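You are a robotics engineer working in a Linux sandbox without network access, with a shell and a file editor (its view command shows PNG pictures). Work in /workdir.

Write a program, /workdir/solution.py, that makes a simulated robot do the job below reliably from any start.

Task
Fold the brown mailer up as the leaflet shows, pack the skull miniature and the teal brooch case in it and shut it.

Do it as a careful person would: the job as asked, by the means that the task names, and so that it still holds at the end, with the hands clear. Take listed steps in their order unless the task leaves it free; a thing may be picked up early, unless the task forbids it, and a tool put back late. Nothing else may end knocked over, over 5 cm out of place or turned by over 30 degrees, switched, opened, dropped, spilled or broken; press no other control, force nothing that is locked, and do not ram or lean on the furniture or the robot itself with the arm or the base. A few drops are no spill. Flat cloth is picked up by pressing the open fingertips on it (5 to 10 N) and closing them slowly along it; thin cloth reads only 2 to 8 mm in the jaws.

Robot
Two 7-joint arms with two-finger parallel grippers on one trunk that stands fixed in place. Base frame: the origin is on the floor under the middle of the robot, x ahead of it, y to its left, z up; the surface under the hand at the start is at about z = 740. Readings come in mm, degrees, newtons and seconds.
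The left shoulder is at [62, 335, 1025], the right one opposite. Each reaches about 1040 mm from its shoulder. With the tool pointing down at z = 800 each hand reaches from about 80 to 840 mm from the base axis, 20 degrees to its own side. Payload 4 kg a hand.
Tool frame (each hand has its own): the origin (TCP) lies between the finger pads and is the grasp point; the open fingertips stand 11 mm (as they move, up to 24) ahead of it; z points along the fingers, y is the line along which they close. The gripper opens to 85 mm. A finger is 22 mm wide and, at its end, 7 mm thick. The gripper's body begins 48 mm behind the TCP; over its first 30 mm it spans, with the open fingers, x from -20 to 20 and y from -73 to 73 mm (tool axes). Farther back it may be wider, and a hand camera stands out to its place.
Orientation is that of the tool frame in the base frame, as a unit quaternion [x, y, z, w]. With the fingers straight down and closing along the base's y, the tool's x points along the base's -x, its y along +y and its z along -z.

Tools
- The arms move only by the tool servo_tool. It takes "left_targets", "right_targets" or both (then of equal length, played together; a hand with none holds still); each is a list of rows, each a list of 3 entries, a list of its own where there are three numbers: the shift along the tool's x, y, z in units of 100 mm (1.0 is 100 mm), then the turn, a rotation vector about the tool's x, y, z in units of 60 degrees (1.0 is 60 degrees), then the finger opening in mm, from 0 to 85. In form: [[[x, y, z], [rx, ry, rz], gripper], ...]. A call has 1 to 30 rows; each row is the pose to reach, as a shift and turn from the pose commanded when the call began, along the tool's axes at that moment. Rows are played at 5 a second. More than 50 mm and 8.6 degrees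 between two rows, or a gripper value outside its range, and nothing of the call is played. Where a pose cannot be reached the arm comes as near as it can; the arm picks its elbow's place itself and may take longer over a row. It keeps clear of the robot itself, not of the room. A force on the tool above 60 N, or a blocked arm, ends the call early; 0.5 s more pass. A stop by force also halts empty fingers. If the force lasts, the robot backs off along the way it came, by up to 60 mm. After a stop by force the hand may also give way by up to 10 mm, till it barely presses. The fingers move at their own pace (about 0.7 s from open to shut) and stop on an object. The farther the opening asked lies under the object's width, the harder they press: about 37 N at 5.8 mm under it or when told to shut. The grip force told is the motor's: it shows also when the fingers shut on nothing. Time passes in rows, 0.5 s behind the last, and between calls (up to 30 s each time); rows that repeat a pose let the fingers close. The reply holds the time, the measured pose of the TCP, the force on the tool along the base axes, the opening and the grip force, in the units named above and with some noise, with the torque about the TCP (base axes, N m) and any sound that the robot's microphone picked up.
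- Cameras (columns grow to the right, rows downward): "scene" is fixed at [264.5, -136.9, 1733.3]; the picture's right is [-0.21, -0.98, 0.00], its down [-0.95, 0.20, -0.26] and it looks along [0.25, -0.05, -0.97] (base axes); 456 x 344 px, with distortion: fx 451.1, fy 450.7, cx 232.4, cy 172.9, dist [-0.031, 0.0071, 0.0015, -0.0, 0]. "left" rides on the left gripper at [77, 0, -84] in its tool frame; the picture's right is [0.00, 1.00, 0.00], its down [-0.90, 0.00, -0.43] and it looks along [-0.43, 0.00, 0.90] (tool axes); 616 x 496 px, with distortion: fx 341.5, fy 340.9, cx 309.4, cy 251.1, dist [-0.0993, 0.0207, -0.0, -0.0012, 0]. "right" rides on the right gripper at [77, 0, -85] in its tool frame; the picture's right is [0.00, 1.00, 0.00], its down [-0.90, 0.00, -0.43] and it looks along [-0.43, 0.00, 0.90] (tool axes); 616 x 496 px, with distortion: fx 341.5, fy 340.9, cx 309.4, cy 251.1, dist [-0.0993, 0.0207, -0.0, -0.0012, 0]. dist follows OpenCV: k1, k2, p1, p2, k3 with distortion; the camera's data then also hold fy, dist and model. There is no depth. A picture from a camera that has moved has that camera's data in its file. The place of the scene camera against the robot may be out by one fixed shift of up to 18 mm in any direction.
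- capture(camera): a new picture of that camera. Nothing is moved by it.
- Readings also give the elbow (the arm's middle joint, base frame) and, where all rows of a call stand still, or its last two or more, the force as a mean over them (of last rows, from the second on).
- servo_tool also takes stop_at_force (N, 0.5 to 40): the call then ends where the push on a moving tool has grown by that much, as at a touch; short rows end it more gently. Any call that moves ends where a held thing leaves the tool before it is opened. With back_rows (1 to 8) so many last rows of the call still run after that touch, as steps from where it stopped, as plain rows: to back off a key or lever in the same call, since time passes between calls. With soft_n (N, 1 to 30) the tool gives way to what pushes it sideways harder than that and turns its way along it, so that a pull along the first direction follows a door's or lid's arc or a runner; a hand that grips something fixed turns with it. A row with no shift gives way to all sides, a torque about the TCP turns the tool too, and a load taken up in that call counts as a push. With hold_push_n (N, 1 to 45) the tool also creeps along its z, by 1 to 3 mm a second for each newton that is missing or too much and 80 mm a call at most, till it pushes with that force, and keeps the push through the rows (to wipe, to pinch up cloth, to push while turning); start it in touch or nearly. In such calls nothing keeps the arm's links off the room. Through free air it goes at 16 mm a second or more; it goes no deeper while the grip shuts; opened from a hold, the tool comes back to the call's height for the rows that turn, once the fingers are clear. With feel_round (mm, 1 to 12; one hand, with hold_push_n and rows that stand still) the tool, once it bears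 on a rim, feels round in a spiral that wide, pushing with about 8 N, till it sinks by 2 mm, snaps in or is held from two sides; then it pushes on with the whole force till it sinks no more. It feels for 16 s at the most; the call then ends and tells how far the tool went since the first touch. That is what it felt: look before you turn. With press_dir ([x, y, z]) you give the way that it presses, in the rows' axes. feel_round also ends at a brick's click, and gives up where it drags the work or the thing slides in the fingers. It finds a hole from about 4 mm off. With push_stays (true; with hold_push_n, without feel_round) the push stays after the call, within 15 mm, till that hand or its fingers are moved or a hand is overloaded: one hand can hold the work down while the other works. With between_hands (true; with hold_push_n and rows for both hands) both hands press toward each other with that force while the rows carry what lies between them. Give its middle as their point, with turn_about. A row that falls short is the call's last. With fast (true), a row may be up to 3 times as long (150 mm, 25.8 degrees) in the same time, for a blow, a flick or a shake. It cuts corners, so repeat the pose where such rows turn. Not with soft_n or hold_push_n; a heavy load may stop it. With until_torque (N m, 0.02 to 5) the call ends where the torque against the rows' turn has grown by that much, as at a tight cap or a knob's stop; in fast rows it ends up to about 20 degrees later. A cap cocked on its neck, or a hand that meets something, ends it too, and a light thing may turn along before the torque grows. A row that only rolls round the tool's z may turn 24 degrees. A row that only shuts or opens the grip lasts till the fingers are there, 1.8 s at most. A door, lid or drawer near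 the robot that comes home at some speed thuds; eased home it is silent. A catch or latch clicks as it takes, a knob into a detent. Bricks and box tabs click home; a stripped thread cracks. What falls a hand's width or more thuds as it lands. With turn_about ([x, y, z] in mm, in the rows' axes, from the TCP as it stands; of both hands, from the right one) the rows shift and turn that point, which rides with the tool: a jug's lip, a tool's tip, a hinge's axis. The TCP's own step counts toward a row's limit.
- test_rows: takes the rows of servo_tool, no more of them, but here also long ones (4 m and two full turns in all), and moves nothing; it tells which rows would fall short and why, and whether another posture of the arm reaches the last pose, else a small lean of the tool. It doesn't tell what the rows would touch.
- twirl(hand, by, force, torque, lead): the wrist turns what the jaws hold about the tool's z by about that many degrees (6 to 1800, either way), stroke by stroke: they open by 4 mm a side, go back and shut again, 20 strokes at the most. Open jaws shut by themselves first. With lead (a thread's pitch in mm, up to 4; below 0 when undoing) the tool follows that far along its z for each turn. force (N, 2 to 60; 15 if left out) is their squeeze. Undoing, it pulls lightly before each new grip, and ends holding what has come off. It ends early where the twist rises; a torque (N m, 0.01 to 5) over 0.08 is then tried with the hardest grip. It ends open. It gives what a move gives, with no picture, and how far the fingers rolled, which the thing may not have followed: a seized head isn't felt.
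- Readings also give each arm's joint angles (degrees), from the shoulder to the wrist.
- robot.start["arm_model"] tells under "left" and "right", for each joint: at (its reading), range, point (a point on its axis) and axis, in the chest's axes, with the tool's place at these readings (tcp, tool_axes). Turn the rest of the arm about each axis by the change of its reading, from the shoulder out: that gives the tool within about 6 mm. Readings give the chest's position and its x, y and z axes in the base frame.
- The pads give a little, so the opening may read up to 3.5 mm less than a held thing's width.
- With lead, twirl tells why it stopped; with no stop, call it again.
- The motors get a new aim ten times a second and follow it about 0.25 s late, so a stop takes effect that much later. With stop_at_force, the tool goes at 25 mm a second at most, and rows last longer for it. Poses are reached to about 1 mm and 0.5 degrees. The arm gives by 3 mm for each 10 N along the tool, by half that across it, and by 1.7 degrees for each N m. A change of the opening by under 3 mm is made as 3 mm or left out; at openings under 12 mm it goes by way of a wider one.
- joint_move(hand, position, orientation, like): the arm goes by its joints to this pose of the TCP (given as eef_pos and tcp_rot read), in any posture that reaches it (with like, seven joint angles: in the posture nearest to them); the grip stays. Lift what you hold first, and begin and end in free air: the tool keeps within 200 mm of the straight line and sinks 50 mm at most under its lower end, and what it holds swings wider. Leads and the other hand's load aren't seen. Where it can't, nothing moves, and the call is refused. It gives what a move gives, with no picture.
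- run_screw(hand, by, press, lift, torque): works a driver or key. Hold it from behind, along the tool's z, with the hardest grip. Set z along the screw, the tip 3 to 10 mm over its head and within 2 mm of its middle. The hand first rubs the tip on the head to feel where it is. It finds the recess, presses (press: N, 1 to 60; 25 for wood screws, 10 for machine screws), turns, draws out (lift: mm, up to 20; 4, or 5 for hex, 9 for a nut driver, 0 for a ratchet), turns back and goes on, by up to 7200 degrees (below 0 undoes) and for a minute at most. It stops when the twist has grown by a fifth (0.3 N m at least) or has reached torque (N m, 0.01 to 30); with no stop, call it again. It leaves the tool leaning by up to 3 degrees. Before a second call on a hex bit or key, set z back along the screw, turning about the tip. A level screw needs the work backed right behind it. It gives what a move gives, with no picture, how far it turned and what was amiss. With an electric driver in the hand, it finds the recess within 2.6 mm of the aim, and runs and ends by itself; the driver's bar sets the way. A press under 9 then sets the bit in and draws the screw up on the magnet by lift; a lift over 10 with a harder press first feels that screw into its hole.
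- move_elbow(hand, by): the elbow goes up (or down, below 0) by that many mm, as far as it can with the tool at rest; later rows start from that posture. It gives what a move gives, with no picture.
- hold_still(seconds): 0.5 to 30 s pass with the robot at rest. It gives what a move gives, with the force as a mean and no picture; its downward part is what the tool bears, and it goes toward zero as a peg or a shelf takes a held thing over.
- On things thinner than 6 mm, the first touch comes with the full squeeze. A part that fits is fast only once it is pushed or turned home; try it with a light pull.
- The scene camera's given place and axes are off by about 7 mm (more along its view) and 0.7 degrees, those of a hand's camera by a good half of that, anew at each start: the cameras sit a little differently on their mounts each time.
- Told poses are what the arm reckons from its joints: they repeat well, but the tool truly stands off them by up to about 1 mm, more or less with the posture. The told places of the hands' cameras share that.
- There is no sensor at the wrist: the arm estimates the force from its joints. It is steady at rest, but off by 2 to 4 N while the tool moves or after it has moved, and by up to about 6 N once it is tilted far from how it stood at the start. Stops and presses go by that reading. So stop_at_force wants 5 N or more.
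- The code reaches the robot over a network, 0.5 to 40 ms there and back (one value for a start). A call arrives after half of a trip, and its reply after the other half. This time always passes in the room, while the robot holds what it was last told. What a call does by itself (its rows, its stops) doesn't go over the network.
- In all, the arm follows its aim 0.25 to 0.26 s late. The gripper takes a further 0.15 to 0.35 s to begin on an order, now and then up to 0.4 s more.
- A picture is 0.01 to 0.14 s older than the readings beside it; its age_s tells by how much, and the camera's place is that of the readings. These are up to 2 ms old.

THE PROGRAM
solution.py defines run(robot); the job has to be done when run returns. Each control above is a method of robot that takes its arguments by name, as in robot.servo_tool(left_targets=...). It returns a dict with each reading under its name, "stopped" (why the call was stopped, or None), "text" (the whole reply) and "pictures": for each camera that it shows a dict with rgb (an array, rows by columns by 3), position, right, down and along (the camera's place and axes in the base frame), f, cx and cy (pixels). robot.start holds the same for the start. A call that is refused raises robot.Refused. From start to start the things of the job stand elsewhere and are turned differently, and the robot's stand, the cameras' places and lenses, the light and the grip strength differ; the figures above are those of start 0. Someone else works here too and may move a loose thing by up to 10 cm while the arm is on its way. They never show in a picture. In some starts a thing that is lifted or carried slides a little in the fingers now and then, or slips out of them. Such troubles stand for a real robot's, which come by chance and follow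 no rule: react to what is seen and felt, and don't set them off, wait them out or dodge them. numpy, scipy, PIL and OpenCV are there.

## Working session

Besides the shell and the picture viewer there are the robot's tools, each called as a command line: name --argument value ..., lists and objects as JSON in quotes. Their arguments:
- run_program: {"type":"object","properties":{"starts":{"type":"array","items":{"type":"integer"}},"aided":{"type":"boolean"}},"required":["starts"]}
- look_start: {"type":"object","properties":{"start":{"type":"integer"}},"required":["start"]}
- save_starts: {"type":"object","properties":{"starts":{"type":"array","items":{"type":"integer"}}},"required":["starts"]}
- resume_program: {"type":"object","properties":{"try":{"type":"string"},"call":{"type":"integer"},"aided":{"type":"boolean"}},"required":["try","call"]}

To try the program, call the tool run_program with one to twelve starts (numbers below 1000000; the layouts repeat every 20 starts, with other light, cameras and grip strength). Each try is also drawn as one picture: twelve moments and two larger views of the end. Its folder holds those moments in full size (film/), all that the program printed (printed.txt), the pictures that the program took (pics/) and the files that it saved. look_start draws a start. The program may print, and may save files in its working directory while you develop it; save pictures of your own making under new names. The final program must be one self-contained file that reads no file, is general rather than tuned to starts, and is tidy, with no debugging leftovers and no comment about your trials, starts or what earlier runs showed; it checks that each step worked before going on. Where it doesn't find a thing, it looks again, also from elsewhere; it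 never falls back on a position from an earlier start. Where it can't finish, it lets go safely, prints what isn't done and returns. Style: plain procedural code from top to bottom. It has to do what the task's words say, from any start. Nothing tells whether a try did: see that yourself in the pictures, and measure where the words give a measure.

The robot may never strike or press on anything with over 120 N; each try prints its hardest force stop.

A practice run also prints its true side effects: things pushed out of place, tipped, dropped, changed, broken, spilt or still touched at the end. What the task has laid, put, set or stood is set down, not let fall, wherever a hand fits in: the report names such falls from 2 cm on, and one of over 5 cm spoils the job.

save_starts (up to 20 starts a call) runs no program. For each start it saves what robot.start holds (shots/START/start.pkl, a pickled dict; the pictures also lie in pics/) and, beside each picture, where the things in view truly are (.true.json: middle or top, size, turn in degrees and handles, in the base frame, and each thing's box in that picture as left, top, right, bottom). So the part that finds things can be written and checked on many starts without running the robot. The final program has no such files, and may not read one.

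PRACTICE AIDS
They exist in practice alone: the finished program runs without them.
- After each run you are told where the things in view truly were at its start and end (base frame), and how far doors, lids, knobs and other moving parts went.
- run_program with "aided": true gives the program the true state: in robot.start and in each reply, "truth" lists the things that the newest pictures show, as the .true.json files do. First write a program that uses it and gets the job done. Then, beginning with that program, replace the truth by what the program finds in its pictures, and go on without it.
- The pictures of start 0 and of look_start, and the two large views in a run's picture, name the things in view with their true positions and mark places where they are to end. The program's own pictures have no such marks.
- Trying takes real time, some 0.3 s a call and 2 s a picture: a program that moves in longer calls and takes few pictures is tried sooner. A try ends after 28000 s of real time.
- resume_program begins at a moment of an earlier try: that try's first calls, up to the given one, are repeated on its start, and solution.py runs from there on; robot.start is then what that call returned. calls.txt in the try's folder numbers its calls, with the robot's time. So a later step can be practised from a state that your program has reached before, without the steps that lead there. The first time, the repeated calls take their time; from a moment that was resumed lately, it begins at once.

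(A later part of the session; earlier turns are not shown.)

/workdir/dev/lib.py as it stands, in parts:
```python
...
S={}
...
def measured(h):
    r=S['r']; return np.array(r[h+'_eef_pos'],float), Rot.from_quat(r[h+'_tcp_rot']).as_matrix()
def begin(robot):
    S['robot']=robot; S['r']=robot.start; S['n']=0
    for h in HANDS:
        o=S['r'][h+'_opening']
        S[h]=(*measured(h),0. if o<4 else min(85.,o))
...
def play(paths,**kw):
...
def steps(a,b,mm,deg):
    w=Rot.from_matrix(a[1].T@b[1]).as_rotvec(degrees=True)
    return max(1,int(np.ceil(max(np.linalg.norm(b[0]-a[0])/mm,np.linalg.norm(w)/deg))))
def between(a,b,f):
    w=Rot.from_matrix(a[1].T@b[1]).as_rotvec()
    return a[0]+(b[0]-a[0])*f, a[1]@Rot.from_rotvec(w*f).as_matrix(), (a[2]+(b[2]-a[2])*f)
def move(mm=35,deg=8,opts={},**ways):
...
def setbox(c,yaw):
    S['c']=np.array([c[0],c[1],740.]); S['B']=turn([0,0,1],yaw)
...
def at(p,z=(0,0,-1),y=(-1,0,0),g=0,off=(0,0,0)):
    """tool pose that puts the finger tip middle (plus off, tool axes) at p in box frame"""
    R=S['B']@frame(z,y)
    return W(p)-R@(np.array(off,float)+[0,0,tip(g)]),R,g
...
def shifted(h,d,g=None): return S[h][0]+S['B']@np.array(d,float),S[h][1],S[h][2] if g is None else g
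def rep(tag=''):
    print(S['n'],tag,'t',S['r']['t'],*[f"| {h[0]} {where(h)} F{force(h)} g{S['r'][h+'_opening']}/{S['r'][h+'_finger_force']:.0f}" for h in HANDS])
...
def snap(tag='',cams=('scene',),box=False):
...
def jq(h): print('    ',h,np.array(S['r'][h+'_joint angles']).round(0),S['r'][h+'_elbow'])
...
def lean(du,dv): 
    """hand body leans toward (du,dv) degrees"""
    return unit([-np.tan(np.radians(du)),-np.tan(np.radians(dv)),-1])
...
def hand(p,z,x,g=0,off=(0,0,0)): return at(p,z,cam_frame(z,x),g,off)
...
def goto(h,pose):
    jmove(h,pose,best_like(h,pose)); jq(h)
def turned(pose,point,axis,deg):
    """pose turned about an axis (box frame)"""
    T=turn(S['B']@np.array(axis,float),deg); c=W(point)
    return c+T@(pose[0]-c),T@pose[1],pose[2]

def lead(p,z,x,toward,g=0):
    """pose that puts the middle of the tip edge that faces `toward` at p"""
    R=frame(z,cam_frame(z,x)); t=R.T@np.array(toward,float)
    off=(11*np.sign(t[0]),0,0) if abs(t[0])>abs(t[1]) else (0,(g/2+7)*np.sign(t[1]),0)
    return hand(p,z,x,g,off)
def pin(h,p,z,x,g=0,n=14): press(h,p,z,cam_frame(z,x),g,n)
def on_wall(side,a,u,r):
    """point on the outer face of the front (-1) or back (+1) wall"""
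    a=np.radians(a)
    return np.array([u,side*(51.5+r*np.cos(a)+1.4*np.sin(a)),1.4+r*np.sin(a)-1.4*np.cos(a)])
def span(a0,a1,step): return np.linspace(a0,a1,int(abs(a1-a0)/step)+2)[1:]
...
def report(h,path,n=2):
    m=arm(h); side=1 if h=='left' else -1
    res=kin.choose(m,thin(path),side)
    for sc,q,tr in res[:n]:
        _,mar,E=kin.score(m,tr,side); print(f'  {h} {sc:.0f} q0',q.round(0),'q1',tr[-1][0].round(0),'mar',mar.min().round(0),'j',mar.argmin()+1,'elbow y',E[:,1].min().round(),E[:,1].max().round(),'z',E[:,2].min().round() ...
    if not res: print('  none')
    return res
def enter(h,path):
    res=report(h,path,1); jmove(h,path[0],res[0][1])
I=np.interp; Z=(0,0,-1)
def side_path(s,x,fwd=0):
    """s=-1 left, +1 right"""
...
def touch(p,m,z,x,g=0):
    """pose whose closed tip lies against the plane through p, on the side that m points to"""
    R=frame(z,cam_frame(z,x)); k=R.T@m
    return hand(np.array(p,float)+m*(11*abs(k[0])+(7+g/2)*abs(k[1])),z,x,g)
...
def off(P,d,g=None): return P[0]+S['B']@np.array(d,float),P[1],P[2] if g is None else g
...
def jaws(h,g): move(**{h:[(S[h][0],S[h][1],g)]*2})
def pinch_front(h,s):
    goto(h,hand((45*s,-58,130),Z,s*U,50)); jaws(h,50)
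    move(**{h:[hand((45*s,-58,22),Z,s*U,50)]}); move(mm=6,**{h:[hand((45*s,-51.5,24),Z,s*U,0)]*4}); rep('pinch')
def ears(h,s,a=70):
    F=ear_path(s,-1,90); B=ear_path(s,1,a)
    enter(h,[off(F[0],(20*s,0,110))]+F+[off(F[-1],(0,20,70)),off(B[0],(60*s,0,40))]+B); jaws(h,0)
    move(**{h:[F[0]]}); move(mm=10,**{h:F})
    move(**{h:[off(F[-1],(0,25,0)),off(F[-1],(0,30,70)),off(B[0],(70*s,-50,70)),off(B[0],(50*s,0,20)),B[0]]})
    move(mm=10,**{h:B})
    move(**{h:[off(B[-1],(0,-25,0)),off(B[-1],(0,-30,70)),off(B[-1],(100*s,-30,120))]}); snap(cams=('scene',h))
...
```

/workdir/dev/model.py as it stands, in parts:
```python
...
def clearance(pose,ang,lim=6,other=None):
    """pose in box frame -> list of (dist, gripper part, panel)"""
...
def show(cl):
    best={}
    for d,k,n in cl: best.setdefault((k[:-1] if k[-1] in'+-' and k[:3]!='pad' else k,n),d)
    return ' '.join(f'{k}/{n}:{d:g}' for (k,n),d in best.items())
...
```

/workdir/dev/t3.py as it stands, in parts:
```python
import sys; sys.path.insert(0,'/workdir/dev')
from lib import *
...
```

View /workdir/view/s.png

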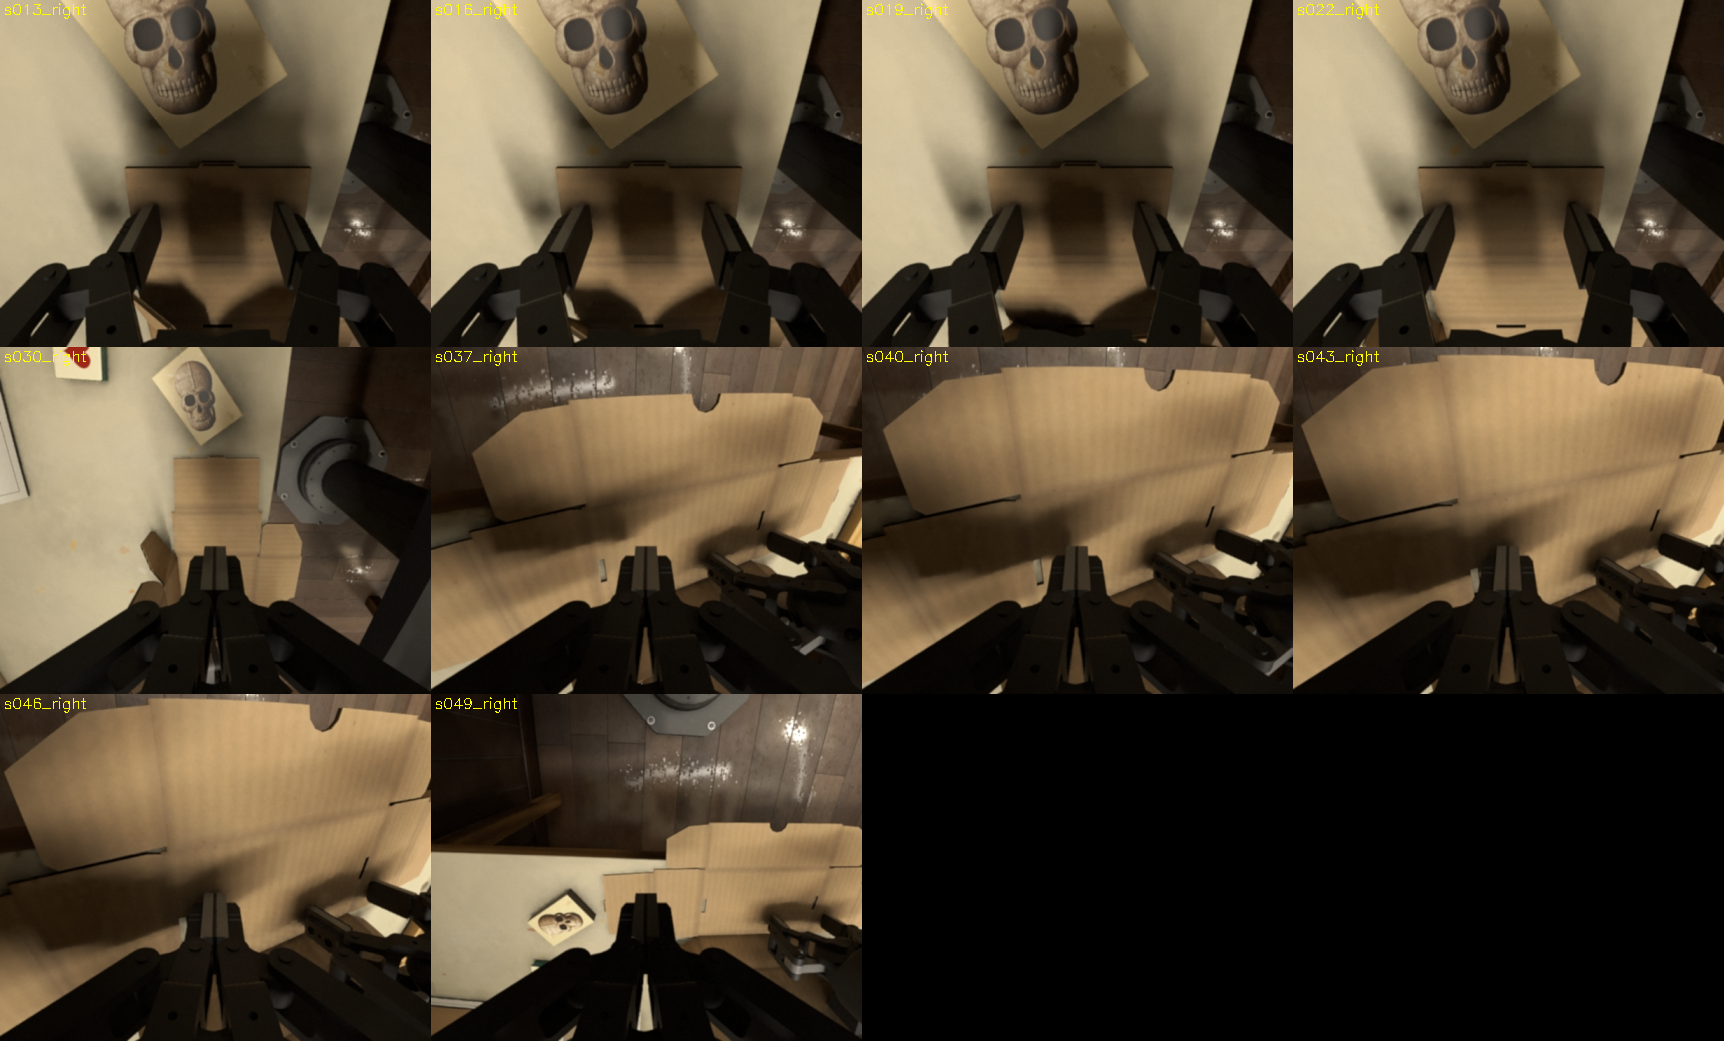

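```bash
cd /workdir; cat > dev/t4.py <<'E'
import sys; sys.path.insert(0,'/workdir/dev')
from lib import *
for yc in (-40,0,40,130):
  for du0,lv,u in ((10,-48,58),(0,-48,58),(0,-44,58),(0,-44,20)):
    setbox([468,yc],-90)
    def arc(a,r): return lead(on_wall(-1,a,u,r),lean(I(a,[20,90],[du0,25]),I(a,[20,80],[lv,-8])),-V,V)
    P=[hand((u,-130,130),lean(0,-10),-V),hand((u,-135,30),lean(0,-30),-V),arc(-15,75),arc(-20,50)]+[arc(a,48) for a in span(-20,180,10)]
    print(yc,du0,lv,u,end=''); report('right',P,1)
E
python3 dev/t4.py
```

```text
-40 10 -48 58  right -11 q0 [ 79.  17.  40. 124.  -8.  35. 145.] q1 [  3.  41. -16. 122. 109. -12.  54.] mar -9.0 j 4 elbow y -322.0 67.0 z 1154.0
-40 0 -48 58  right -4 q0 [ 14.  20. -40. 122.  32.  41. 104.] q1 [ -7.  45. -31. 122. 168.  -4.  -4.] mar -2.0 j 4 elbow y -375.0 31.0 z 1210.0
-40 0 -44 58  right -3 q0 [ 14.  20. -40. 122.  32.  41. 104.] q1 [ -7.  45. -31. 122. 166.  -4.  -1.] mar -1.0 j 4 elbow y -373.0 10.0 z 1236.0
-40 0 -44 20  right 4 q0 [ 20.  23. -40. 117.  34.  44.  98.] q1 [  1.  44. -28. 120. 154.  -4.   5.] mar 6.0 j 4 elbow y -333.0 7.0 z 1255.0
0 10 -48 58  right -3 q0 [ 20.  23. -40. 117.  34.  45.  98.] q1 [ -0.  45. -30. 120. 175.  -4. -15.] mar -1.0 j 4 elbow y -340.0 31.0 z 1211.0
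0 0 -48 58  right 3 q0 [ 20.  23. -40. 117.  34.  45.  98.] q1 [  1.  44. -28. 120. 157.  -4.   2.] mar 5.0 j 4 elbow y -332.0 25.0 z 1234.0
0 0 -44 58  right 4 q0 [ 20.  23. -40. 117.  34.  45.  98.] q1 [  1.  44. -28. 120. 154.  -4.   5.] mar 6.0 j 4 elbow y -331.0 7.0 z 1256.0
0 0 -44 20  right 10 q0 [ 25.  27. -40. 111.  36.  48.  94.] q1 [ 10.  44. -23. 117. 137.  -5.  16.] mar 12.0 j 4 elbow y -288.0 6.0 z 1265.0
40 10 -48 58  right 4 q0 [ 26.  27. -40. 111.  36.  48.  94.] q1 [  8.  45. -26. 117. 164.  -4. -10.] mar 6.0 j 4 elbow y -298.0 26.0 z 1234.0
40 0 -48 58  right 9 q0 [ 26.  27. -40. 111.  36.  48.  94.] q1 [ 10.  44. -24. 117. 141.  -5.  12.] mar 11.0 j 4 elbow y -288.0 23.0 z 1246.0
40 0 -44 58  right 10 q0 [ 26.  27. -40. 111.  36.  48.  94.] q1 [ 10.  44. -23. 117. 136.  -5.  17.] mar 12.0 j 4 elbow y -285.0 6.0 z 1265.0
40 0 -44 20  right 16 q0 [ 30.  31. -40. 105.  37.  52.  91.] q1 [ 33.  42.   3. 114. 101. -20.  42.] mar 18.0 j 4 elbow y -229.0 7.0 z 1266.0
130 10 -48 58  right 19 q0 [ 36.  36. -40.  97.  39.  57.  88.] q1 [ 33.  44.  -5. 108. 119. -14.  20.] mar 21.0 j 4 elbow y -193.0 23.0 z 1248.0
130 0 -48 58  right 23 q0 [ 48.  32. -20.  97.  25.  51. 100.] q1 [ 14.  51. -36. 107.  58.  12.  90.] mar 26.0 j 4 elbow y -270.0 34.0 z 1227.0
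130 0 -44 58  right 23 q0 [ 48.  32. -20.  97.  25.  51. 100.] q1 [ 14.  50. -35. 107.  56.  12.  92.] mar 27.0 j 4 elbow y -268.0 25.0 z 1247.0
130 0 -44 20  right 23 q0 [ 51.  35. -20.  90.  26.  55.  98.] q1 [ 20.  51. -33. 103.  49.  13.  96.] mar 33.0 j 4 elbow y -234.0 27.0 z 1246.0
```

```bash
cd /workdir; cat > solution.py <<'E'
import sys; sys.path.insert(0,'/workdir/dev')
from lib import *
def run(robot):
    begin(robot); setbox([474,38],-87)
    goto('right',hand((175,0,130),Z,U,60)); jaws('right',60)
    pin('right',(175,0,0),Z,U,60,20); rep('held')
    move(left=[shifted('left',(0,-10,60),0),hand((-120,30,130),lean(-20,0),V),hand((-190,160,70),lean(-48,0),V)]); snap(box=True)
    def arc(a):
        return lead(on_wall(1,a,I(a,[105,130],[-95,-10]),I(a,[105,130],[113,54])),lean(I(a,[95,130],[-48,-8]),0),V,-V)
    move(left=[arc(20)]); 
    move(mm=14,left=[arc(a) for a in span(20,135,5)])
    move(mm=5,left=[arc(a) for a in span(135,195,3)],opts=dict(stop_at_force=40)); rep('pressed'); snap(cams=('scene','right'))
    move(mm=20,left=[arc(a) for a in span(170,75,8)]+[hand((-190,130,130),lean(-48,0),V),hand((-240,60,170),lean(-15,0),V)]); rep('back'); snap(cams=('scene','right'))
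    goto('left',hand((-200,0,150),Z,-U,60)); jaws('left',60)
    pin('left',(-170,0,0),Z,-U,60,28); rep('held'); 
    move(right=[shifted('right',(0,0,160))]); snap(cams=('scene','right'),box=True)
    def arc(a,r): return lead(on_wall(-1,a,-30,r),lean(I(a,[20,90],[0,12]),I(a,[20,80],[-45,-8])),-V,V)
    P=[hand((30,-160,150),lean(0,-10),-V),hand((-30,-135,30),lean(0,-30),-V),arc(-15,75),arc(-20,50)]
    enter('right',P+[arc(a,48) for a in span(-20,180,10)]); jaws('right',0)
    move(right=P)
    move(mm=10,right=[arc(a,50) for a in span(-20,135,7)]); rep('135'); snap(cams=('scene','right')); a0=135
    move(mm=5,right=[arc(a,53) for a in span(135,195,3)],opts=dict(stop_at_force=40)); rep('pressed'); snap(cams=('scene','right'))
    move(right=[arc(a,50) for a in (170,150,120,90,70)]+[arc(70,110),at((150,-100,190),g=0)]); snap(cams=('scene','right'))
    move(left=[shifted('left',(0,0,70)),shifted('left',(-60,-40,160))]); snap(cams=('scene','right','left'),box=True)
    pinch_front('right',1)
    move(right=[shifted('right',(0,0,3))]); setbox([510,60],-90)
    move(right=[hand((45,-51.5,27),Z,U,0),hand((45,-51.5,24),Z,U,0)]); rep('placed'); snap(box=True)
    ears('left',-1,84)
    A,B,C=side_path(-1,-V)
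    out=off(A[0],(-45,0,4))
    enter('left',[off(out,(0,0,110)),out]+A+B+C); jq('left')
    H=S['right']
    move(left=[out],right=[off(turned(H,(205,0,0),V,6),(0,0,-1))])
    move(mm=15,left=[A[0]]); rep('under')
    move(mm=8,right=[H])
    move(mm=12,left=A); rep('A'); snap(cams=('scene','left'))
    move(mm=8,left=B); rep('B'); snap(cams=('scene','left'))
    move(mm=8,left=C[:9]); rep('C'); snap(cams=('scene','left'))
    move(mm=8,left=C[9:]+C[-1:]*2); rep('C'); snap(cams=('scene','left','right'))
    move(left=[hand((-79.7,0,22),Z,-V,0)]*4); rep('squeeze'); snap(cams=('left',))
    move(left=[hand((-79.7,0,22),Z,-V,40)]*4); rep('open'); snap(cams=('left',))
E
```

```text
(no output)
```

resume_program --try "020_start18" --call 41 --aided true

```text
start 18: the program crashed; ended at 155 s after 48 calls; force stops 0; side effects: art mailer right inner is still touched; picture: runs/027_start18/film.png
truly, at the start (base frame, mm): brown mailer middle [589.0, 18.0, 741.0], turned -86.0 degrees; skull miniature middle [520.0, -220.0, 748.0], turned -165.0 degrees; brown mailer inside top [593.0, 19.0, 743.0], turned -86.0 degrees; teal brooch case middle [613.0, -260.0, 748.0], turned 87.0 degrees; brown mailer right inner wall middle [600.0, -158.0, 741.0], turned to -0.0 degrees (shut 90.0, open 0.0); brown mailer right front ear middle [517.0, -89.0, 741.0], turned to -0.0 degrees (shut 90.0, open 0.0); brown mailer left front ear middle [504.0, 116.0, 741.0], turned to -0.0 degrees (shut 90.0, open 0.0); brown mailer right wall top middle [598.0, -126.0, 741.0], turned to -0.0 degrees (shut 90.0, open 0.0); brown mailer front wall middle [509.0, 13.0, 741.0], turned to 0.0 degrees (shut 90.0, open 0.0); brown mailer right outer wall middle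 [596.0, -94.0, 741.0], turned to -0.0 degrees (shut 90.0, open 0.0); brown mailer left outer wall middle [583.0, 131.0, 741.0], turned to -0.0 degrees (shut 90.0, open 0.0); brown mailer left wall top middle [581.0, 163.0, 741.0], turned to -0.0 degrees (shut 90.0, open 0.0); brown mailer left inner wall middle [579.0, 194.0, 741.0], turned to -0.0 degrees (shut 90.0, open 0.0); leaflet middle [802.0, -325.0, 873.0], turned -90.0 degrees; brown mailer left back ear middle [662.0, 125.0, 741.0], turned to 0.0 degrees (shut 90.0, open 0.0); brown mailer right back ear middle [675.0, -79.0, 741.0], turned to 0.0 degrees (shut 90.0, open 0.0)
truly, at the end (base frame, mm): brown mailer middle [266.0, -78.0, 81.0], turned 175.0 degrees; skull miniature middle [512.0, -234.0, 748.0], turned -145.0 degrees; brown mailer inside top [266.0, -74.0, 80.0], turned 175.0 degrees; press platen middle [598.0, 355.0, 761.0], turned 0.0 degrees
truly, parts that move: brown mailer right inner wall turns from 90 (shut) to 0 (open) degrees: -0 at the start, -0 to 1.2 on the way, 1.2 at the end; brown mailer right front ear turns from 90 (shut) to 0 (open) degrees: -0 at the start, -0 to 0.1 on the way, 0.1 at the end; brown mailer left front ear turns from 90 (shut) to 0 (open) degrees: -0 at the start, -0 to -0 on the way, 0 at the end; brown mailer right wall top turns from 90 (shut) to 0 (open) degrees: -0 at the start, -0.1 to 1.1 on the way, 1.1 at the end; brown mailer front wall turns from 90 (shut) to 0 (open) degrees: 0 at the start, 0 to 1.1 on the way, 1 at the end; brown mailer right outer wall turns from 90 (shut) to 0 (open) degrees: -0 at the start, -0 to 3.9 on the way, 1.5 at the end; brown mailer left outer wall turns from 90 (shut) to 0 (open) degrees: -0 at the start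, -0 to 0.4 on the way, 0.4 at the end; brown mailer left wall top turns from 90 (shut) to 0 (open) degrees: -0 at the start, -0 to -0 on the way, -0 at the end
W=1 LBE=1 LLW=1
11 pressed t 84.0 | l [-14.4   9.5   0. ] F[-12.4  -7.2  25. ] g0.0/29 | r [178.6  -9.   12.5] F[5.2 0.8 1.7] g60.5/1
13 SNAP  ([356.0, -128.0, 787.0], -56.0, 36) BW=36 FW=1 LBE=1 LLW=1 L=4 RBE=2 RLW=64 ROW=4 RWT=1 TF=3
14 back t 90.2 | l [-240.6   59.9  169.3] F[-0.  -0.9 -1.2] g0.0/29 | r [176.3 -10.1  11.6] F[ 0.3  0.6 -0.1] g60.5/0
16 SNAP  ([350.0, -86.0, 740.0], -65.0, 11) BW=25 FW=1 LLW=1 RBE=1 RIW=1 RLW=25 ROW=2 RWT=1 TF=1
     left [  14.   23.    2.  105.   -1.   52. -104.] [221.8, 294.2, 1412.2]
21 held t 104.1 | l [-169.9    3.1   -0.8] F[-5.2 -1.4 23. ] g63.7/9 | r [176.4 -10.4  11.7] F[ 0.7  1.1 -0.4] g60.5/0
   ! 22 ['heard: thud']
24 SNAP  ([264.0, -77.0, 81.0], 175.0, 155) 
  right 21 q0 [68. 34. -0. 85.  3. 70. 16.] q1 [ 70.  36.  11. 123.  19.  25.   7.] mar 21.0 j 6 elbow y -118.0 41.0 z 1149.0
28 135 t 124.1 | l [-178.8 -301.4   -1.5] F[ 3.8 -0.3 29.1] g63.7/14 | r [-30.3 -27.3  36.7] F[-0.  -0.6 -0.2] g0.0/29
30 SNAP  ([265.0, -78.0, 81.0], 175.0, 155) 
31 pressed t 129.7 | l [-178.8 -301.4   -1.5] F[ 3.7 -0.3 29.2] g63.7/13 | r [-29.2 -11.9 -12.4] F[-0.8 -0.7  0. ] g0.0/29
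33 SNAP  ([265.0, -78.0, 81.0], 175.0, 155) 
36 SNAP  ([265.0, -78.0, 81.0], 175.0, 155) 
   ! 37 ['stopped in row 2 (left hand): the held thing left the tool; the commanded pose is now the measured one']
41 SNAP  ([265.0, -78.0, 81.0], 175.0, 155) 
     right [ 59.  19.  -3. 117.   1.  45. 111.] [132.9, -217.0, 1423.9]
45 pinch t 147.0 | l [-237.9 -342.6  158.5] F[ 0.6 -0.  -1.2] g59.7/0 | r [ 44.7 -51.8  24.1] F[-0.3 -0.9 -0.8] g0.0/29
47 placed t 154.5 | l [-182.5   21.9  158.6] F[-0.5 -1.  -1.1] g59.7/0 | r [ 46.7 -52.3  23.3] F[-0.7 -0.2 -0.3] g0.0/29
48 SNAP  ([266.0, -78.0, 81.0], 175.0, 155) 
  none
Traceback (most recent call last):
  File "solution.py", line 28, in run
    ears('left',-1,84)
    ~~~~^^^^^^^^^^^^^^
  File "/workdir/dev/lib.py", line 236, in ears
    enter(h,[off(F[0],(20*s,0,110))]+F+[off(F[-1],(0,20,70)),off(B[0],(60*s,0,40))]+B); jaws(h,0)
    ~~~~~^^^^^^^^^^^^^^^^^^^^^^^^^^^^^^^^^^^^^^^^^^^^^^^^^^^^^^^^^^^^^^^^^^^^^^^^^^^^^
  File "/workdir/dev/lib.py", line 193, in enter
    res=report(h,path,1); jmove(h,path[0],res[0][1])
                                          ~~~^^^
IndexError: list index out of range
```

```bash
cd /workdir; head -32 $(ls -d runs/* | tail -1)/printed.txt | cut -c1-190
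```

```text
   !J 1 ['stopped (left hand): the held thing left the tool; the commanded pose is now the measured one']
   J off [-109.4  -13.9   19.6]
     right [ -6.  25. -47. 112.  22.  53. 104.] [232.0, -354.9, 1407.8]
   ! 3 ['right hand out of reach, approached as far as the arm can: row 15 (row 15: joint 7 at its end (1 is at the shoulder); short by 12.0 mm and 9.0 degrees)']
   ! 4 ['right hand out of reach, approached as far as the arm can: row 3 (row 3: joint 6, 7 at its end (1 is at the shoulder); short by 3.0 mm and 1.0 degrees)']
   ! 5 ['right hand out of reach, approached as far as the arm can: row 4 (row 4: joint 7 at its end (1 is at the shoulder); short by 0.0 mm and 0.0 degrees)']
5 held t 67.6 | l [-38.   20.3   1.6] F[-1.  -2.7 19. ] g51.6/6 | r [176.7  -9.7  25.2] F[-0.4  1.7 -0.2] g60.5/0
   ! 6 ['stopped in row 3 (left hand): the held thing left the tool; the commanded pose is now the measured one']
8 SNAP  ([474.0, 38.0, 741.0], -87.0, 0) FW=1 LBE=1 LLW=1
11 pressed t 84.0 | l [-14.4   9.5   0. ] F[-12.4  -7.2  25. ] g0.0/29 | r [178.6  -9.   12.5] F[5.2 0.8 1.7] g60.5/1
13 SNAP  ([356.0, -128.0, 787.0], -56.0, 36) BW=36 FW=1 LBE=1 LLW=1 L=4 RBE=2 RLW=64 ROW=4 RWT=1 TF=3
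14 back t 90.2 | l [-240.6   59.9  169.3] F[-0.  -0.9 -1.2] g0.0/29 | r [176.3 -10.1  11.6] F[ 0.3  0.6 -0.1] g60.5/0
16 SNAP  ([350.0, -86.0, 740.0], -65.0, 11) BW=25 FW=1 LLW=1 RBE=1 RIW=1 RLW=25 ROW=2 RWT=1 TF=1
     left [  14.   23.    2.  105.   -1.   52. -104.] [221.8, 294.2, 1412.2]
21 held t 104.1 | l [-169.9    3.1   -0.8] F[-5.2 -1.4 23. ] g63.7/9 | r [176.4 -10.4  11.7] F[ 0.7  1.1 -0.4] g60.5/0
   ! 22 ['heard: thud']
24 SNAP  ([264.0, -77.0, 81.0], 175.0, 155) 
  right 21 q0 [68. 34. -0. 85.  3. 70. 16.] q1 [ 70.  36.  11. 123.  19.  25.   7.] mar 21.0 j 6 elbow y -118.0 41.0 z 1149.0
28 135 t 124.1 | l [-178.8 -301.4   -1.5] F[ 3.8 -0.3 29.1] g63.7/14 | r [-30.3 -27.3  36.7] F[-0.  -0.6 -0.2] g0.0/29
30 SNAP  ([265.0, -78.0, 81.0], 175.0, 155) 
31 pressed t 129.7 | l [-178.8 -301.4   -1.5] F[ 3.7 -0.3 29.2] g63.7/13 | r [-29.2 -11.9 -12.4] F[-0.8 -0.7  0. ] g0.0/29
33 SNAP  ([265.0, -78.0, 81.0], 175.0, 155) 
36 SNAP  ([265.0, -78.0, 81.0], 175.0, 155) 
   ! 37 ['stopped in row 2 (left hand): the held thing left the tool; the commanded pose is now the measured one']
41 SNAP  ([265.0, -78.0, 81.0], 175.0, 155) 
     right [ 59.  19.  -3. 117.   1.  45. 111.] [132.9, -217.0, 1423.9]
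45 pinch t 147.0 | l [-237.9 -342.6  158.5] F[ 0.6 -0.  -1.2] g59.7/0 | r [ 44.7 -51.8  24.1] F[-0.3 -0.9 -0.8] g0.0/29
47 placed t 154.5 | l [-182.5   21.9  158.6] F[-0.5 -1.  -1.1] g59.7/0 | r [ 46.7 -52.3  23.3] F[-0.7 -0.2 -0.3] g0.0/29
48 SNAP  ([266.0, -78.0, 81.0], 175.0, 155) 
  none
Traceback (most recent call last):
```

```bash
cd /workdir; cat >> dev/lib.py <<'E'
import re
class Stop(Exception): pass
def move(mm=35,deg=8,opts={},**ways):
    last={h:S[h] for h in ways}; rows={h:[] for h in ways}
    for i in range(max(len(w) for w in ways.values())):
        nxt={h:w[min(i,len(w)-1)] for h,w in ways.items()}
        n=max(steps(last[h],nxt[h],mm,deg) for h in ways)
        for h in ways: rows[h]+=[between(last[h],nxt[h],(k+1)/n) for k in range(n)]
        last=nxt
    N=len(next(iter(rows.values()))); i=0
    while i<N:
        j=min(N,i+30)
        for h in ways:
            for k in range(i,j):
                if Rot.from_matrix(S[h][1].T@rows[h][k][1]).magnitude()>2.8: j=k; break
        r=play({h:rows[h][i:j] for h in ways},**opts)
        if r['stopped'] and 'held thing' in str(r['stopped']):
            k=i+int(re.search(r'row (\d+)',r['text']).group(1))-1
            return move(mm,deg,opts,**{h:rows[h][max(i,k-1):] for h in ways})
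        if 'out of reach' in r['text'] or (r['stopped'] and 'stop_at_force' not in opts): raise Stop(r['text'])
        i=j
        if r['stopped']: break
    return r
def jmove(h,pose,like=None):
    p,R,g=pose
    kw={} if like is None else dict(like=[float(x) for x in like])
    for k in range(3):
        r=S['robot'].joint_move(hand=h,position=p.tolist(),orientation=Rot.from_matrix(R).as_quat().tolist(),**kw)
        S['r']=r; S['n']+=1; S[h]=(p,R,S[h][2])
        if not r['stopped']: break
        print('   !J',r['stopped'])
        if 'held thing' not in r['stopped']: raise Stop(r['text'])
    if np.linalg.norm(measured(h)[0]-p)>3: raise Stop('joint move short')
E
```

```text
(no output)
```

resume_program --try "020_start18" --call 41 --aided true

```text
start 18: the program ran to its end; ended at 218 s after 79 calls; force stops 0; side effects: art mailer front is still touched; art mailer left inner is still touched; picture: runs/028_start18/film.png
truly, at the start (base frame, mm): brown mailer middle [589.0, 18.0, 741.0], turned -86.0 degrees; skull miniature middle [520.0, -220.0, 748.0], turned -165.0 degrees; brown mailer inside top [593.0, 19.0, 743.0], turned -86.0 degrees; teal brooch case middle [613.0, -260.0, 748.0], turned 87.0 degrees; brown mailer right inner wall middle [600.0, -158.0, 741.0], turned to -0.0 degrees (shut 90.0, open 0.0); brown mailer right front ear middle [517.0, -89.0, 741.0], turned to -0.0 degrees (shut 90.0, open 0.0); brown mailer left front ear middle [504.0, 116.0, 741.0], turned to -0.0 degrees (shut 90.0, open 0.0); brown mailer right wall top middle [598.0, -126.0, 741.0], turned to -0.0 degrees (shut 90.0, open 0.0); brown mailer front wall middle [509.0, 13.0, 741.0], turned to 0.0 degrees (shut 90.0,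 open 0.0); brown mailer right outer wall middle [596.0, -94.0, 741.0], turned to -0.0 degrees (shut 90.0, open 0.0); brown mailer left outer wall middle [583.0, 131.0, 741.0], turned to -0.0 degrees (shut 90.0, open 0.0); brown mailer left wall top middle [581.0, 163.0, 741.0], turned to -0.0 degrees (shut 90.0, open 0.0); brown mailer left inner wall middle [579.0, 194.0, 741.0], turned to -0.0 degrees (shut 90.0, open 0.0); leaflet middle [802.0, -325.0, 873.0], turned -90.0 degrees; brown mailer left back ear middle [662.0, 125.0, 741.0], turned to 0.0 degrees (shut 90.0, open 0.0); brown mailer right back ear middle [675.0, -79.0, 741.0], turned to 0.0 degrees (shut 90.0, open 0.0)
truly, at the end (base frame, mm): brown mailer middle [510.0, 60.0, 742.0], turned -90.0 degrees; skull miniature middle [503.0, -225.0, 748.0], turned -142.0 degrees; brown mailer inside top [514.0, 60.0, 743.0], turned -90.0 degrees; teal brooch case middle [613.0, -260.0, 748.0], turned 87.0 degrees; brown mailer left inner wall middle [510.0, 127.0, 780.0], turned to 114.8 degrees (shut 90.0, open 0.0); brown mailer left outer wall middle [510.0, 143.0, 771.0], turned to 89.5 degrees (shut 90.0, open 0.0); brown mailer left wall top middle [510.0, 141.0, 803.0], turned to 39.7 degrees (shut 90.0, open 0.0); brown mailer left front ear middle [481.0, 140.0, 770.0], turned to 89.4 degrees (shut 90.0, open 0.0); brown mailer front wall middle [459.0, 60.0, 771.0], turned to 89.7 degrees (shut 90.0, open 0.0); brown mailer right front ear middle [459.0, -43.0, 770.0], turned to -0.5 degrees (shut 90.0, open 0.0); brown mailer right outer wall middle [511.0, -53.0, 742.0], turned to 0.8 degrees (shut 90.0, open 0.0); brown mailer back wall middle [573.0, 60.0, 768.0], turned to 67.4 degrees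 (shut 90.0, open 0.0); brown mailer left lid wing middle [597.0, 153.0, 844.0], turned to -12.8 degrees (shut 90.0, open 0.0); brown mailer right wall top middle [511.0, -85.0, 743.0], turned to 1.2 degrees (shut 90.0, open 0.0); brown mailer lid middle [593.0, 60.0, 844.0], turned to 12.8 degrees (shut 90.0, open 0.0); brown mailer right back ear middle [576.0, -42.0, 766.0], turned to -7.9 degrees (shut 90.0, open 0.0)
truly, parts that move: brown mailer right inner wall turns from 90 (shut) to 0 (open) degrees: -0 at the start, -0 to 1.7 on the way, 1.7 at the end; brown mailer right front ear turns from 90 (shut) to 0 (open) degrees: -0 at the start, -5.6 to 1.4 on the way, -0.5 at the end; brown mailer left front ear turns from 90 (shut) to 0 (open) degrees: -0 at the start, -5.6 to 170.2 on the way, 89.4 at the end; brown mailer right wall top turns from 90 (shut) to 0 (open) degrees: -0 at the start, -0.5 to 2 on the way, 1.2 at the end; brown mailer front wall turns from 90 (shut) to 0 (open) degrees: 0 at the start, 0 to 139.8 on the way, 89.7 at the end; brown mailer right outer wall turns from 90 (shut) to 0 (open) degrees: -0 at the start, -0.2 to 2.8 on the way, 0.8 at the end; brown mailer left outer wall turns from 90 (shut) to 0 (open) degrees: -0 at the start, -1.3 to 90.5 on the way, 89.5 at the end; brown mailer left wall top turns from 90 (shut) to 0 (open) degrees: -0 at the start, -1 to 65.9 on the way, 39.7 at the end
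eft hand): the held thing left the tool; the commanded pose is now the measured one']
42 SNAP  ([525.0, 44.0, 742.0], -71.0, 0) FW=72 LBE=-10 LFE=-1 LLW=1 RFE=-1
     right [  37.   38.    2.   83.   -1.   60. -106.] [266.9, -179.0, 1359.1]
46 pinch t 165.6 | l [-242.8  -25.1  161.6] F[ 0.2 -2.3 -0.6] g61.3/0 | r [ 45.  -51.4  24.7] F[-0.3  1.   2.1] g2.7/31
48 placed t 167.7 | l [-205.4  -87.9  161.6] F[ 0.8 -2.1 -0.6] g61.3/0 | r [ 44.9 -51.3  24.9] F[-0.2  0.3  1.6] g2.7/31
49 SNAP  ([511.0, 59.0, 742.0], -90.0, 0) BW=75 FW=90 LBE=-10 LFE=-1 RBE=-9 RFE=-1 RIW=1
  left 22 q0 [ -4.  26.   0. 119. 131. -50.  42.] q1 [ 10.  42.  -0. 111. 114. -24.  48.] mar 22.0 j 4 elbow y 259.0 417.0 z 1230.0
58 SNAP  ([510.0, 60.0, 743.0], -90.0, 1) BW=69 FW=90 LBE=81 LFE=86 LLW=-13 L=13 RBE=-9 RFE=-1 RIW=1 ROW=1
  left 23 q0 [-13.  45.  20.  96. 126. -82.  60.] q1 [ 44.  46.  34.  98. 146. -47.   6.] mar 29.0 j 5 elbow y 121.0 424.0 z 1249.0
     left [-14.  45.  18.  95. 126. -81.  59.] [349.0, 406.9, 1320.0]
61 under t 201.4 | l [-190.9   -0.4   11.2] F[-1.6 -3.9 -0.2] g0.0/29 | r [ 47.5 -52.5  39.8] F[-1.3  1.   0.3] g2.7/31
63 A t 206.7 | l [-93.9   0.5 102.3] F[-0.3 -2.4 -0.5] g0.0/29 | r [ 44.  -51.9  24.2] F[0.3 0.3 1.5] g2.7/30
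65 SNAP  ([511.0, 60.0, 743.0], -90.0, 1) BW=69 FW=90 LBE=86 LFE=89 LIW=6 LLW=-13 LOW=83 LWT=6 RBE=-8 ROW=1 RWT=1
66 B t 209.9 | l [-75.8   0.1  59.8] F[ 2.  -0.7  2.9] g62.9/1 | r [ 44.1 -52.6  23.7] F[-0.6  0.2 -1.1] g2.7/31
68 SNAP  ([510.0, 59.0, 742.0], -90.0, 0) BW=69 FW=90 LBE=95 LFE=89 LIW=29 LLW=-13 LOW=90 LWT=66 L=13 ROW=1 RWT=1
69 C t 212.6 | l [-70.9  -0.1  28.4] F[ 3.6 -0.4  4.9] g30.0/2 | r [ 44.2 -52.5  23.4] F[-1.8  0.2  0.2] g2.7/31
71 SNAP  ([510.0, 59.0, 742.0], -90.0, 0) BW=68 FW=90 LBE=89 LFE=89 LIW=90 LLW=-13 LOW=88 LWT=58 L=13 ROW=1 RWT=1
72 C t 214.9 | l [-79.8   0.4  23.9] F[ 0.8 -0.9  5.9] g9.7/24 | r [ 44.2 -52.3  23.6] F[-1.9  0.8 -0.7] g2.7/31
75 SNAP  ([511.0, 59.0, 742.0], -90.0, 0) BW=68 FW=90 LBE=90 LFE=90 LIW=122 LLW=-13 LOW=90 LWT=54 L=13 ROW=1 RWT=1
76 squeeze t 216.6 | l [-79.8   0.4  23.8] F[ 1.  -0.4  5.9] g9.7/32 | r [ 44.2 -52.4  23.6] F[-1.2  0.7 -1.3] g2.7/31
77 SNAP  ([510.0, 59.0, 742.0], -90.0, 0) BW=68 FW=90 LBE=90 LFE=90 LIW=124 LLW=-13 LOW=90 LWT=55 L=13 ROW=1 RWT=1
78 open t 218.0 | l [-79.6   0.1  22.5] F[0.9 0.4 2.3] g40.5/1 | r [ 43.6 -52.4  23.9] F[-3.2  0.4 -0.1] g2.7/31
79 SNAP  ([510.0, 60.0, 742.0], -90.0, 0) BW=67 FW=90 LFE=89 LIW=115 LLW=-13 LOW=90 LWT=40 L=13 RBE=-8 ROW=1 RWT=1
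```

```bash
cd /workdir; head -28 $(ls -d runs/* | tail -1)/printed.txt | cut -c1-190
```

```text
     right [  26.   30.    2.   96.   -2.   53. -110.] [255.0, -241.9, 1386.8]
5 held t 75.5 | l [-37.9  20.5   1.6] F[-4.3 -1.5 19.3] g51.6/6 | r [174.7   0.    2.1] F[ 1.9 -3.8 20.4] g62.1/8
   ! 6 ['stopped in row 3 (left hand): the held thing left the tool; the commanded pose is now the measured one']
8 SNAP  ([474.0, 37.0, 742.0], -87.0, 0) BW=41 LBE=1 LLW=1
11 pressed t 90.7 | l [-9.3 21.  31.2] F[-1.4 -0.   4.8] g0.0/29 | r [173.4   0.5   2.1] F[ 2.1 -3.4 20.1] g62.1/8
13 SNAP  ([473.0, 38.0, 741.0], -87.0, 0) BW=146 FW=1 LBE=-23 LLW=1 L=1 RBE=-23 RFE=1 RIW=1
14 back t 96.8 | l [-239.9   59.2  167.5] F[-0.1 -0.7 -0.7] g0.0/29 | r [173.4   0.9   2.2] F[ 1.7 -3.1 20.6] g62.1/7
16 SNAP  ([473.0, 38.0, 742.0], -87.0, 0) BW=80 FW=1 LLW=1 RBE=-9 RFE=1 RIW=1
     left [  15.   23.    3.  105.   -2.   52. -104.] [222.0, 292.9, 1411.8]
21 held t 110.4 | l [-170.4    0.5    2. ] F[-3.4 -3.  28.7] g62.4/10 | r [173.4   0.9   2.2] F[ 1.5 -2.6 19.8] g61.6/6
   ! 22 ['stopped in row 3 (right hand): the held thing left the tool; the commanded pose is now the measured one']
25 SNAP  ([473.0, 38.0, 742.0], -87.0, 0) BW=80 LBE=-9 LLW=1 RBE=-9 RIW=1
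  right 23 q0 [ 43.  21. -20. 110.  22.  47. 107.] q1 [ 25.  49. -28.  98.  38.  28. 108.] mar 26.0 j 4 elbow y -231.0 29.0 z 1235.0
29 135 t 136.5 | l [-168.     9.8    1.5] F[-2.3  0.3 29.1] g62.9/12 | r [-29.1 -29.5  35.6] F[ 1.1 -2.7  0.7] g0.0/27
31 SNAP  ([526.0, 44.0, 751.0], -72.0, 6) BW=77 FW=76 LBE=-10 LFE=-5 LIW=1 LLW=1 LOW=5 RBE=-9 RFE=1
32 pressed t 141.4 | l [-168.     9.8    1.4] F[-2.4  0.8 28.2] g62.4/11 | r [-32.8  -8.3   8.4] F[ 6.4 -7.3 34.3] g0.0/26
34 SNAP  ([527.0, 44.0, 741.0], -72.0, 0) BW=77 FW=140 LBE=-10 LFE=-6 LIW=1 LLW=1 LWT=-1 RBE=-9 RFE=-6
37 SNAP  ([527.0, 44.0, 742.0], -72.0, 0) BW=77 FW=73 LBE=-10 LFE=-1 LIW=1 LLW=1 LOW=-1 RFE=-1
   ! 38 ['stopped in row 3 (left hand): the held thing left the tool; the commanded pose is now the measured one']
42 SNAP  ([525.0, 44.0, 742.0], -71.0, 0) FW=72 LBE=-10 LFE=-1 LLW=1 RFE=-1
     right [  37.   38.    2.   83.   -1.   60. -106.] [266.9, -179.0, 1359.1]
46 pinch t 165.6 | l [-242.8  -25.1  161.6] F[ 0.2 -2.3 -0.6] g61.3/0 | r [ 45.  -51.4  24.7] F[-0.3  1.   2.1] g2.7/31
48 placed t 167.7 | l [-205.4  -87.9  161.6] F[ 0.8 -2.1 -0.6] g61.3/0 | r [ 44.9 -51.3  24.9] F[-0.2  0.3  1.6] g2.7/31
49 SNAP  ([511.0, 59.0, 742.0], -90.0, 0) BW=75 FW=90 LBE=-10 LFE=-1 RBE=-9 RFE=-1 RIW=1
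  left 22 q0 [ -4.  26.   0. 119. 131. -50.  42.] q1 [ 10.  42.  -0. 111. 114. -24.  48.] mar 22.0 j 4 elbow y 259.0 417.0 z 1230.0
58 SNAP  ([510.0, 60.0, 743.0], -90.0, 1) BW=69 FW=90 LBE=81 LFE=86 LLW=-13 L=13 RBE=-9 RFE=-1 RIW=1 ROW=1
  left 23 q0 [-13.  45.  20.  96. 126. -82.  60.] q1 [ 44.  46.  34.  98. 146. -47.   6.] mar 29.0 j 5 elbow y 121.0 424.0 z 1249.0
     left [-14.  45.  18.  95. 126. -81.  59.] [349.0, 406.9, 1320.0]
```

```bash
cd /workdir; cat > dev/t5.py <<'E'
import sys; sys.path.insert(0,'/workdir/dev')
from lib import *
import model
for du,dv in ((45,25),(50,35),(55,40),(60,35)):
  setbox([0,0],0); S['c'][2]=0
  hold=hand((-79.7,0,23),Z,-V,10)
  def P(a): 
    n=np.array([0,np.sin(np.radians(a)),-np.cos(np.radians(a))])
    return touch(on_wall(1,a,60,45),n,lean(du,dv),V)
  for a in (62,70,80,90):
    print(du,dv,a,model.show(model.clearance(P(a),dict(FW=90,BW=a,LOW=90,LWT=50,LIW=124,LFE=90,LBE=90),6,hold)))
  for xc,yc in ((510,-30),(510,120),(485,120)):
    setbox([xc,yc],-90); report('right',[off(P(50),(80,0,60)),P(50),P(70),P(92)],1)
E
python3 dev/t5.py; sed -n 136,146p runs/025_start18/calls.txt
```

```text
45 25 62 link/L:-1.4 link/RLW:-1.4 pad-/RLW:-1.4 fol/BW:-1.3 fol/RLW:-1.3 palm/RLW:-1.3 fol/L:-1.2 pad-/L:-0.9 pad-/BW:-0.7 pad+/RLW:0.9 pad+/BW:1.5 fol/RBE:2.2 pad+/RBE:3.9 pad+/L:4.3 base/RLW:4.8 pad-/RBE:5
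45 25 70 link/RLW:-1.4 fol/RLW:-1.3 palm/RLW:-1.3 fol/L:-1.1 fol/BW:-0.8 pad-/BW:-0.1 link/L:0.3 pad-/L:0.7 pad-/RLW:1.3 pad+/BW:1.7 pad+/RLW:3.2 fol/RBE:3.4 pad+/L:4 base/RLW:4.3 pad+/RBE:4.7
45 25 80 link/RLW:-0.9 pad-/BW:-0.1 fol/BW:0.1 fol/L:0.6 pad+/BW:0.9 base/RLW:1.9 pad-/L:1.9 fol/RLW:2.8 pad-/RLW:4 fol/RBE:4.1 palm/RLW:4.1 pad+/L:4.2 pad+/RLW:4.6 pad+/RBE:5.1
45 25 90 pad+/BW:0 pad-/BW:0 fol/BW:0.9 fol/L:1.4 pad-/L:2.2 fol/RBE:3.6 link/RLW:4 pad+/L:4.5 fol/RLW:4.7 pad+/RLW:5.1 pad-/RLW:5.1 pad+/RBE:5.2
  right 25 q0 [ -6.  64.  -0.  57. -40.  89.  25.] q1 [  0.  63.  -2.  67. -42.  77.  26.] mar 28.0 j 6 elbow y -373.0 -332.0 z 1184.0
  right 25 q0 [  7.  64.   0.  56. -46.  82.  16.] q1 [ 14.  66.  -2.  60. -48.  72.  16.] mar 35.0 j 6 elbow y -286.0 -241.0 z 1168.0
  right 25 q0 [  8.  61.   0.  64. -46.  78.  19.] q1 [ 15.  63.  -2.  67. -50.  69.  19.] mar 39.0 j 6 elbow y -286.0 -240.0 z 1191.0
50 35 62 link/RLW:-1.4 fol/RLW:-1.3 palm/RLW:-1.3 fol/L:-1.1 fol/BW:-0.7 pad-/BW:-0.2 pad-/L:1.1 pad-/RLW:1.5 pad+/BW:2.5 link/L:2.9 base/RLW:3.1 pad+/RLW:4.8 fol/RBE:5.1 pad+/RBE:5.6 pad-/RBE:5.6
50 35 70 link/RLW:-1.3 pad-/BW:-0.1 fol/BW:0 fol/L:0.6 fol/RLW:1.4 base/RLW:1.8 pad+/BW:1.8 pad-/L:2.1 palm/RLW:2.4 pad-/RLW:3.2 link/L:5.2 fol/RBE:5.5
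50 35 80 pad-/BW:-0.1 fol/BW:0.8 pad+/BW:0.9 fol/L:1.6 pad-/L:2.6 link/RLW:3.6 fol/RLW:3.9 pad-/RLW:5.1 fol/RBE:5.2
50 35 90 pad+/BW:0 pad-/BW:0 fol/BW:1.6 fol/L:1.7 pad-/L:2.6 fol/RBE:4.4 fol/RLW:5.3 pad+/L:5.8 pad+/RBE:5.9
  right 15 q0 [ -6.  71.  -0.  44. -41. 100.  24.] q1 [ -0.  70.  -1.  56. -43.  88.  26.] mar 17.0 j 6 elbow y -379.0 -336.0 z 1132.0
  right 21 q0 [  6.  71.   0.  45. -48.  92.  16.] q1 [ 13.  73.  -1.  50. -50.  83.  16.] mar 25.0 j 6 elbow y -291.0 -245.0 z 1114.0
  right 24 q0 [  7.  68.  -0.  54. -48.  89.  20.] q1 [ 13.  69.  -2.  58. -51.  79.  20.] mar 28.0 j 6 elbow y -291.0 -245.0 z 1144.0
55 40 62 fol/RLW:-1.2 link/RLW:-1.2 palm/RLW:-1.2 fol/BW:-0.3 fol/L:-0.2 pad-/BW:-0.2 pad-/L:1.9 pad-/RLW:2.2 base/RLW:2.3 pad+/BW:2.7 pad+/RBE:5.8 pad-/RBE:5.8
55 40 70 pad-/BW:-0.1 fol/BW:0.3 link/RLW:0.4 fol/L:1.2 fol/RLW:2 pad+/BW:2 pad-/L:2.7 pad-/RLW:3.4
55 40 80 pad-/BW:-0.1 fol/BW:1 pad+/BW:1 fol/L:1.9 pad-/L:3 fol/RLW:4 pad-/RLW:4.9 link/RLW:5.1 fol/RBE:5.7
55 40 90 pad+/BW:0 pad-/BW:0 fol/BW:1.7 fol/L:1.9 pad-/L:2.7 fol/RBE:4.6 fol/RLW:4.8 pad+/RBE:6
  right 8 q0 [  -7.   75.   -0.   40.  136. -105. -155.] q1 [  -1.   73.   -1.   53.  134.  -92. -151.] mar 12.0 j 6 elbow y -386.0 -343.0 z 1106.0
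  right 17 q0 [ -1.  76. -20.  41. -34.  91.  13.] q1 [  5.  77. -21.  47. -35.  80.  13.] mar 26.0 j 6 elbow y -340.0 -296.0 z 1081.0
  right 22 q0 [  5.  71.  -0.  51. -51.  92.  23.] q1 [ 12.  72.  -2.  56. -54.  83.  24.] mar 25.0 j 6 elbow y -298.0 -252.0 z 1122.0
60 35 62 link/RLW:-1.4 fol/RLW:-1.3 fol/BW:-1.1 fol/L:-0.6 pad-/BW:-0.2 palm/RLW:-0 pad-/RLW:1.4 link/RBE:1.6 pad-/L:2.1 pad+/BW:2.8 fol/RBE:3.5 pad+/RBE:4.3 pad-/RBE:4.3 base/RLW:5.8
60 35 70 link/RLW:-1.4 fol/RLW:-1.2 fol/BW:-0.2 pad-/BW:-0.1 fol/L:0.2 palm/RLW:0.4 pad+/BW:2.1 pad-/L:2.1 pad-/RLW:2.6 link/RBE:3.6 pad+/RBE:5.1 pad-/RBE:5.1 fol/RBE:5.3
60 35 80 pad-/BW:-0.1 fol/BW:0.4 pad+/BW:1.1 link/RLW:1.3 fol/L:1.4 fol/RLW:2.4 pad-/L:2.7 pad-/RLW:3.5 fol/RBE:4.8 link/RBE:5.8 pad+/RBE:5.8 pad-/RBE:5.8
60 35 90 pad+/BW:0 pad-/BW:0 fol/BW:1 fol/L:2 pad-/L:2.7 fol/RBE:3.5 fol/RLW:3.6 pad-/RLW:4.5 link/RLW:4.7 pad+/RBE:5
  right 17 q0 [ -10.   72.    0.   52.  131.  -97. -146.] q1 [  -4.   71.   -2.   63.  128.  -86. -142.] mar 20.0 j 6 elbow y -404.0 -362.0 z 1131.0
  right 22 q0 [  3.  70.  -0.  55. -57.  88.  29.] q1 [ 10.  72.  -2.  60. -60.  78.  31.] mar 29.0 j 6 elbow y -314.0 -268.0 z 1125.0
  right 25 q0 [   3.   67.   -0.   63.  123.  -85. -147.] q1 [  10.   69.   -2.   67.  119.  -76. -145.] mar 27.0 j 7 elbow y -313.0 -267.0 z 1148.0
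136 192.9 s servo_tool
137 192.9 s capture
138 193.0 s capture
139 193.0 s capture
140 193.1 s capture
141 195.0 s servo_tool
142 195.0 s capture
143 196.2 s servo_tool
144 196.2 s capture
145 197.3 s servo_tool
146 197.4 s capture
```

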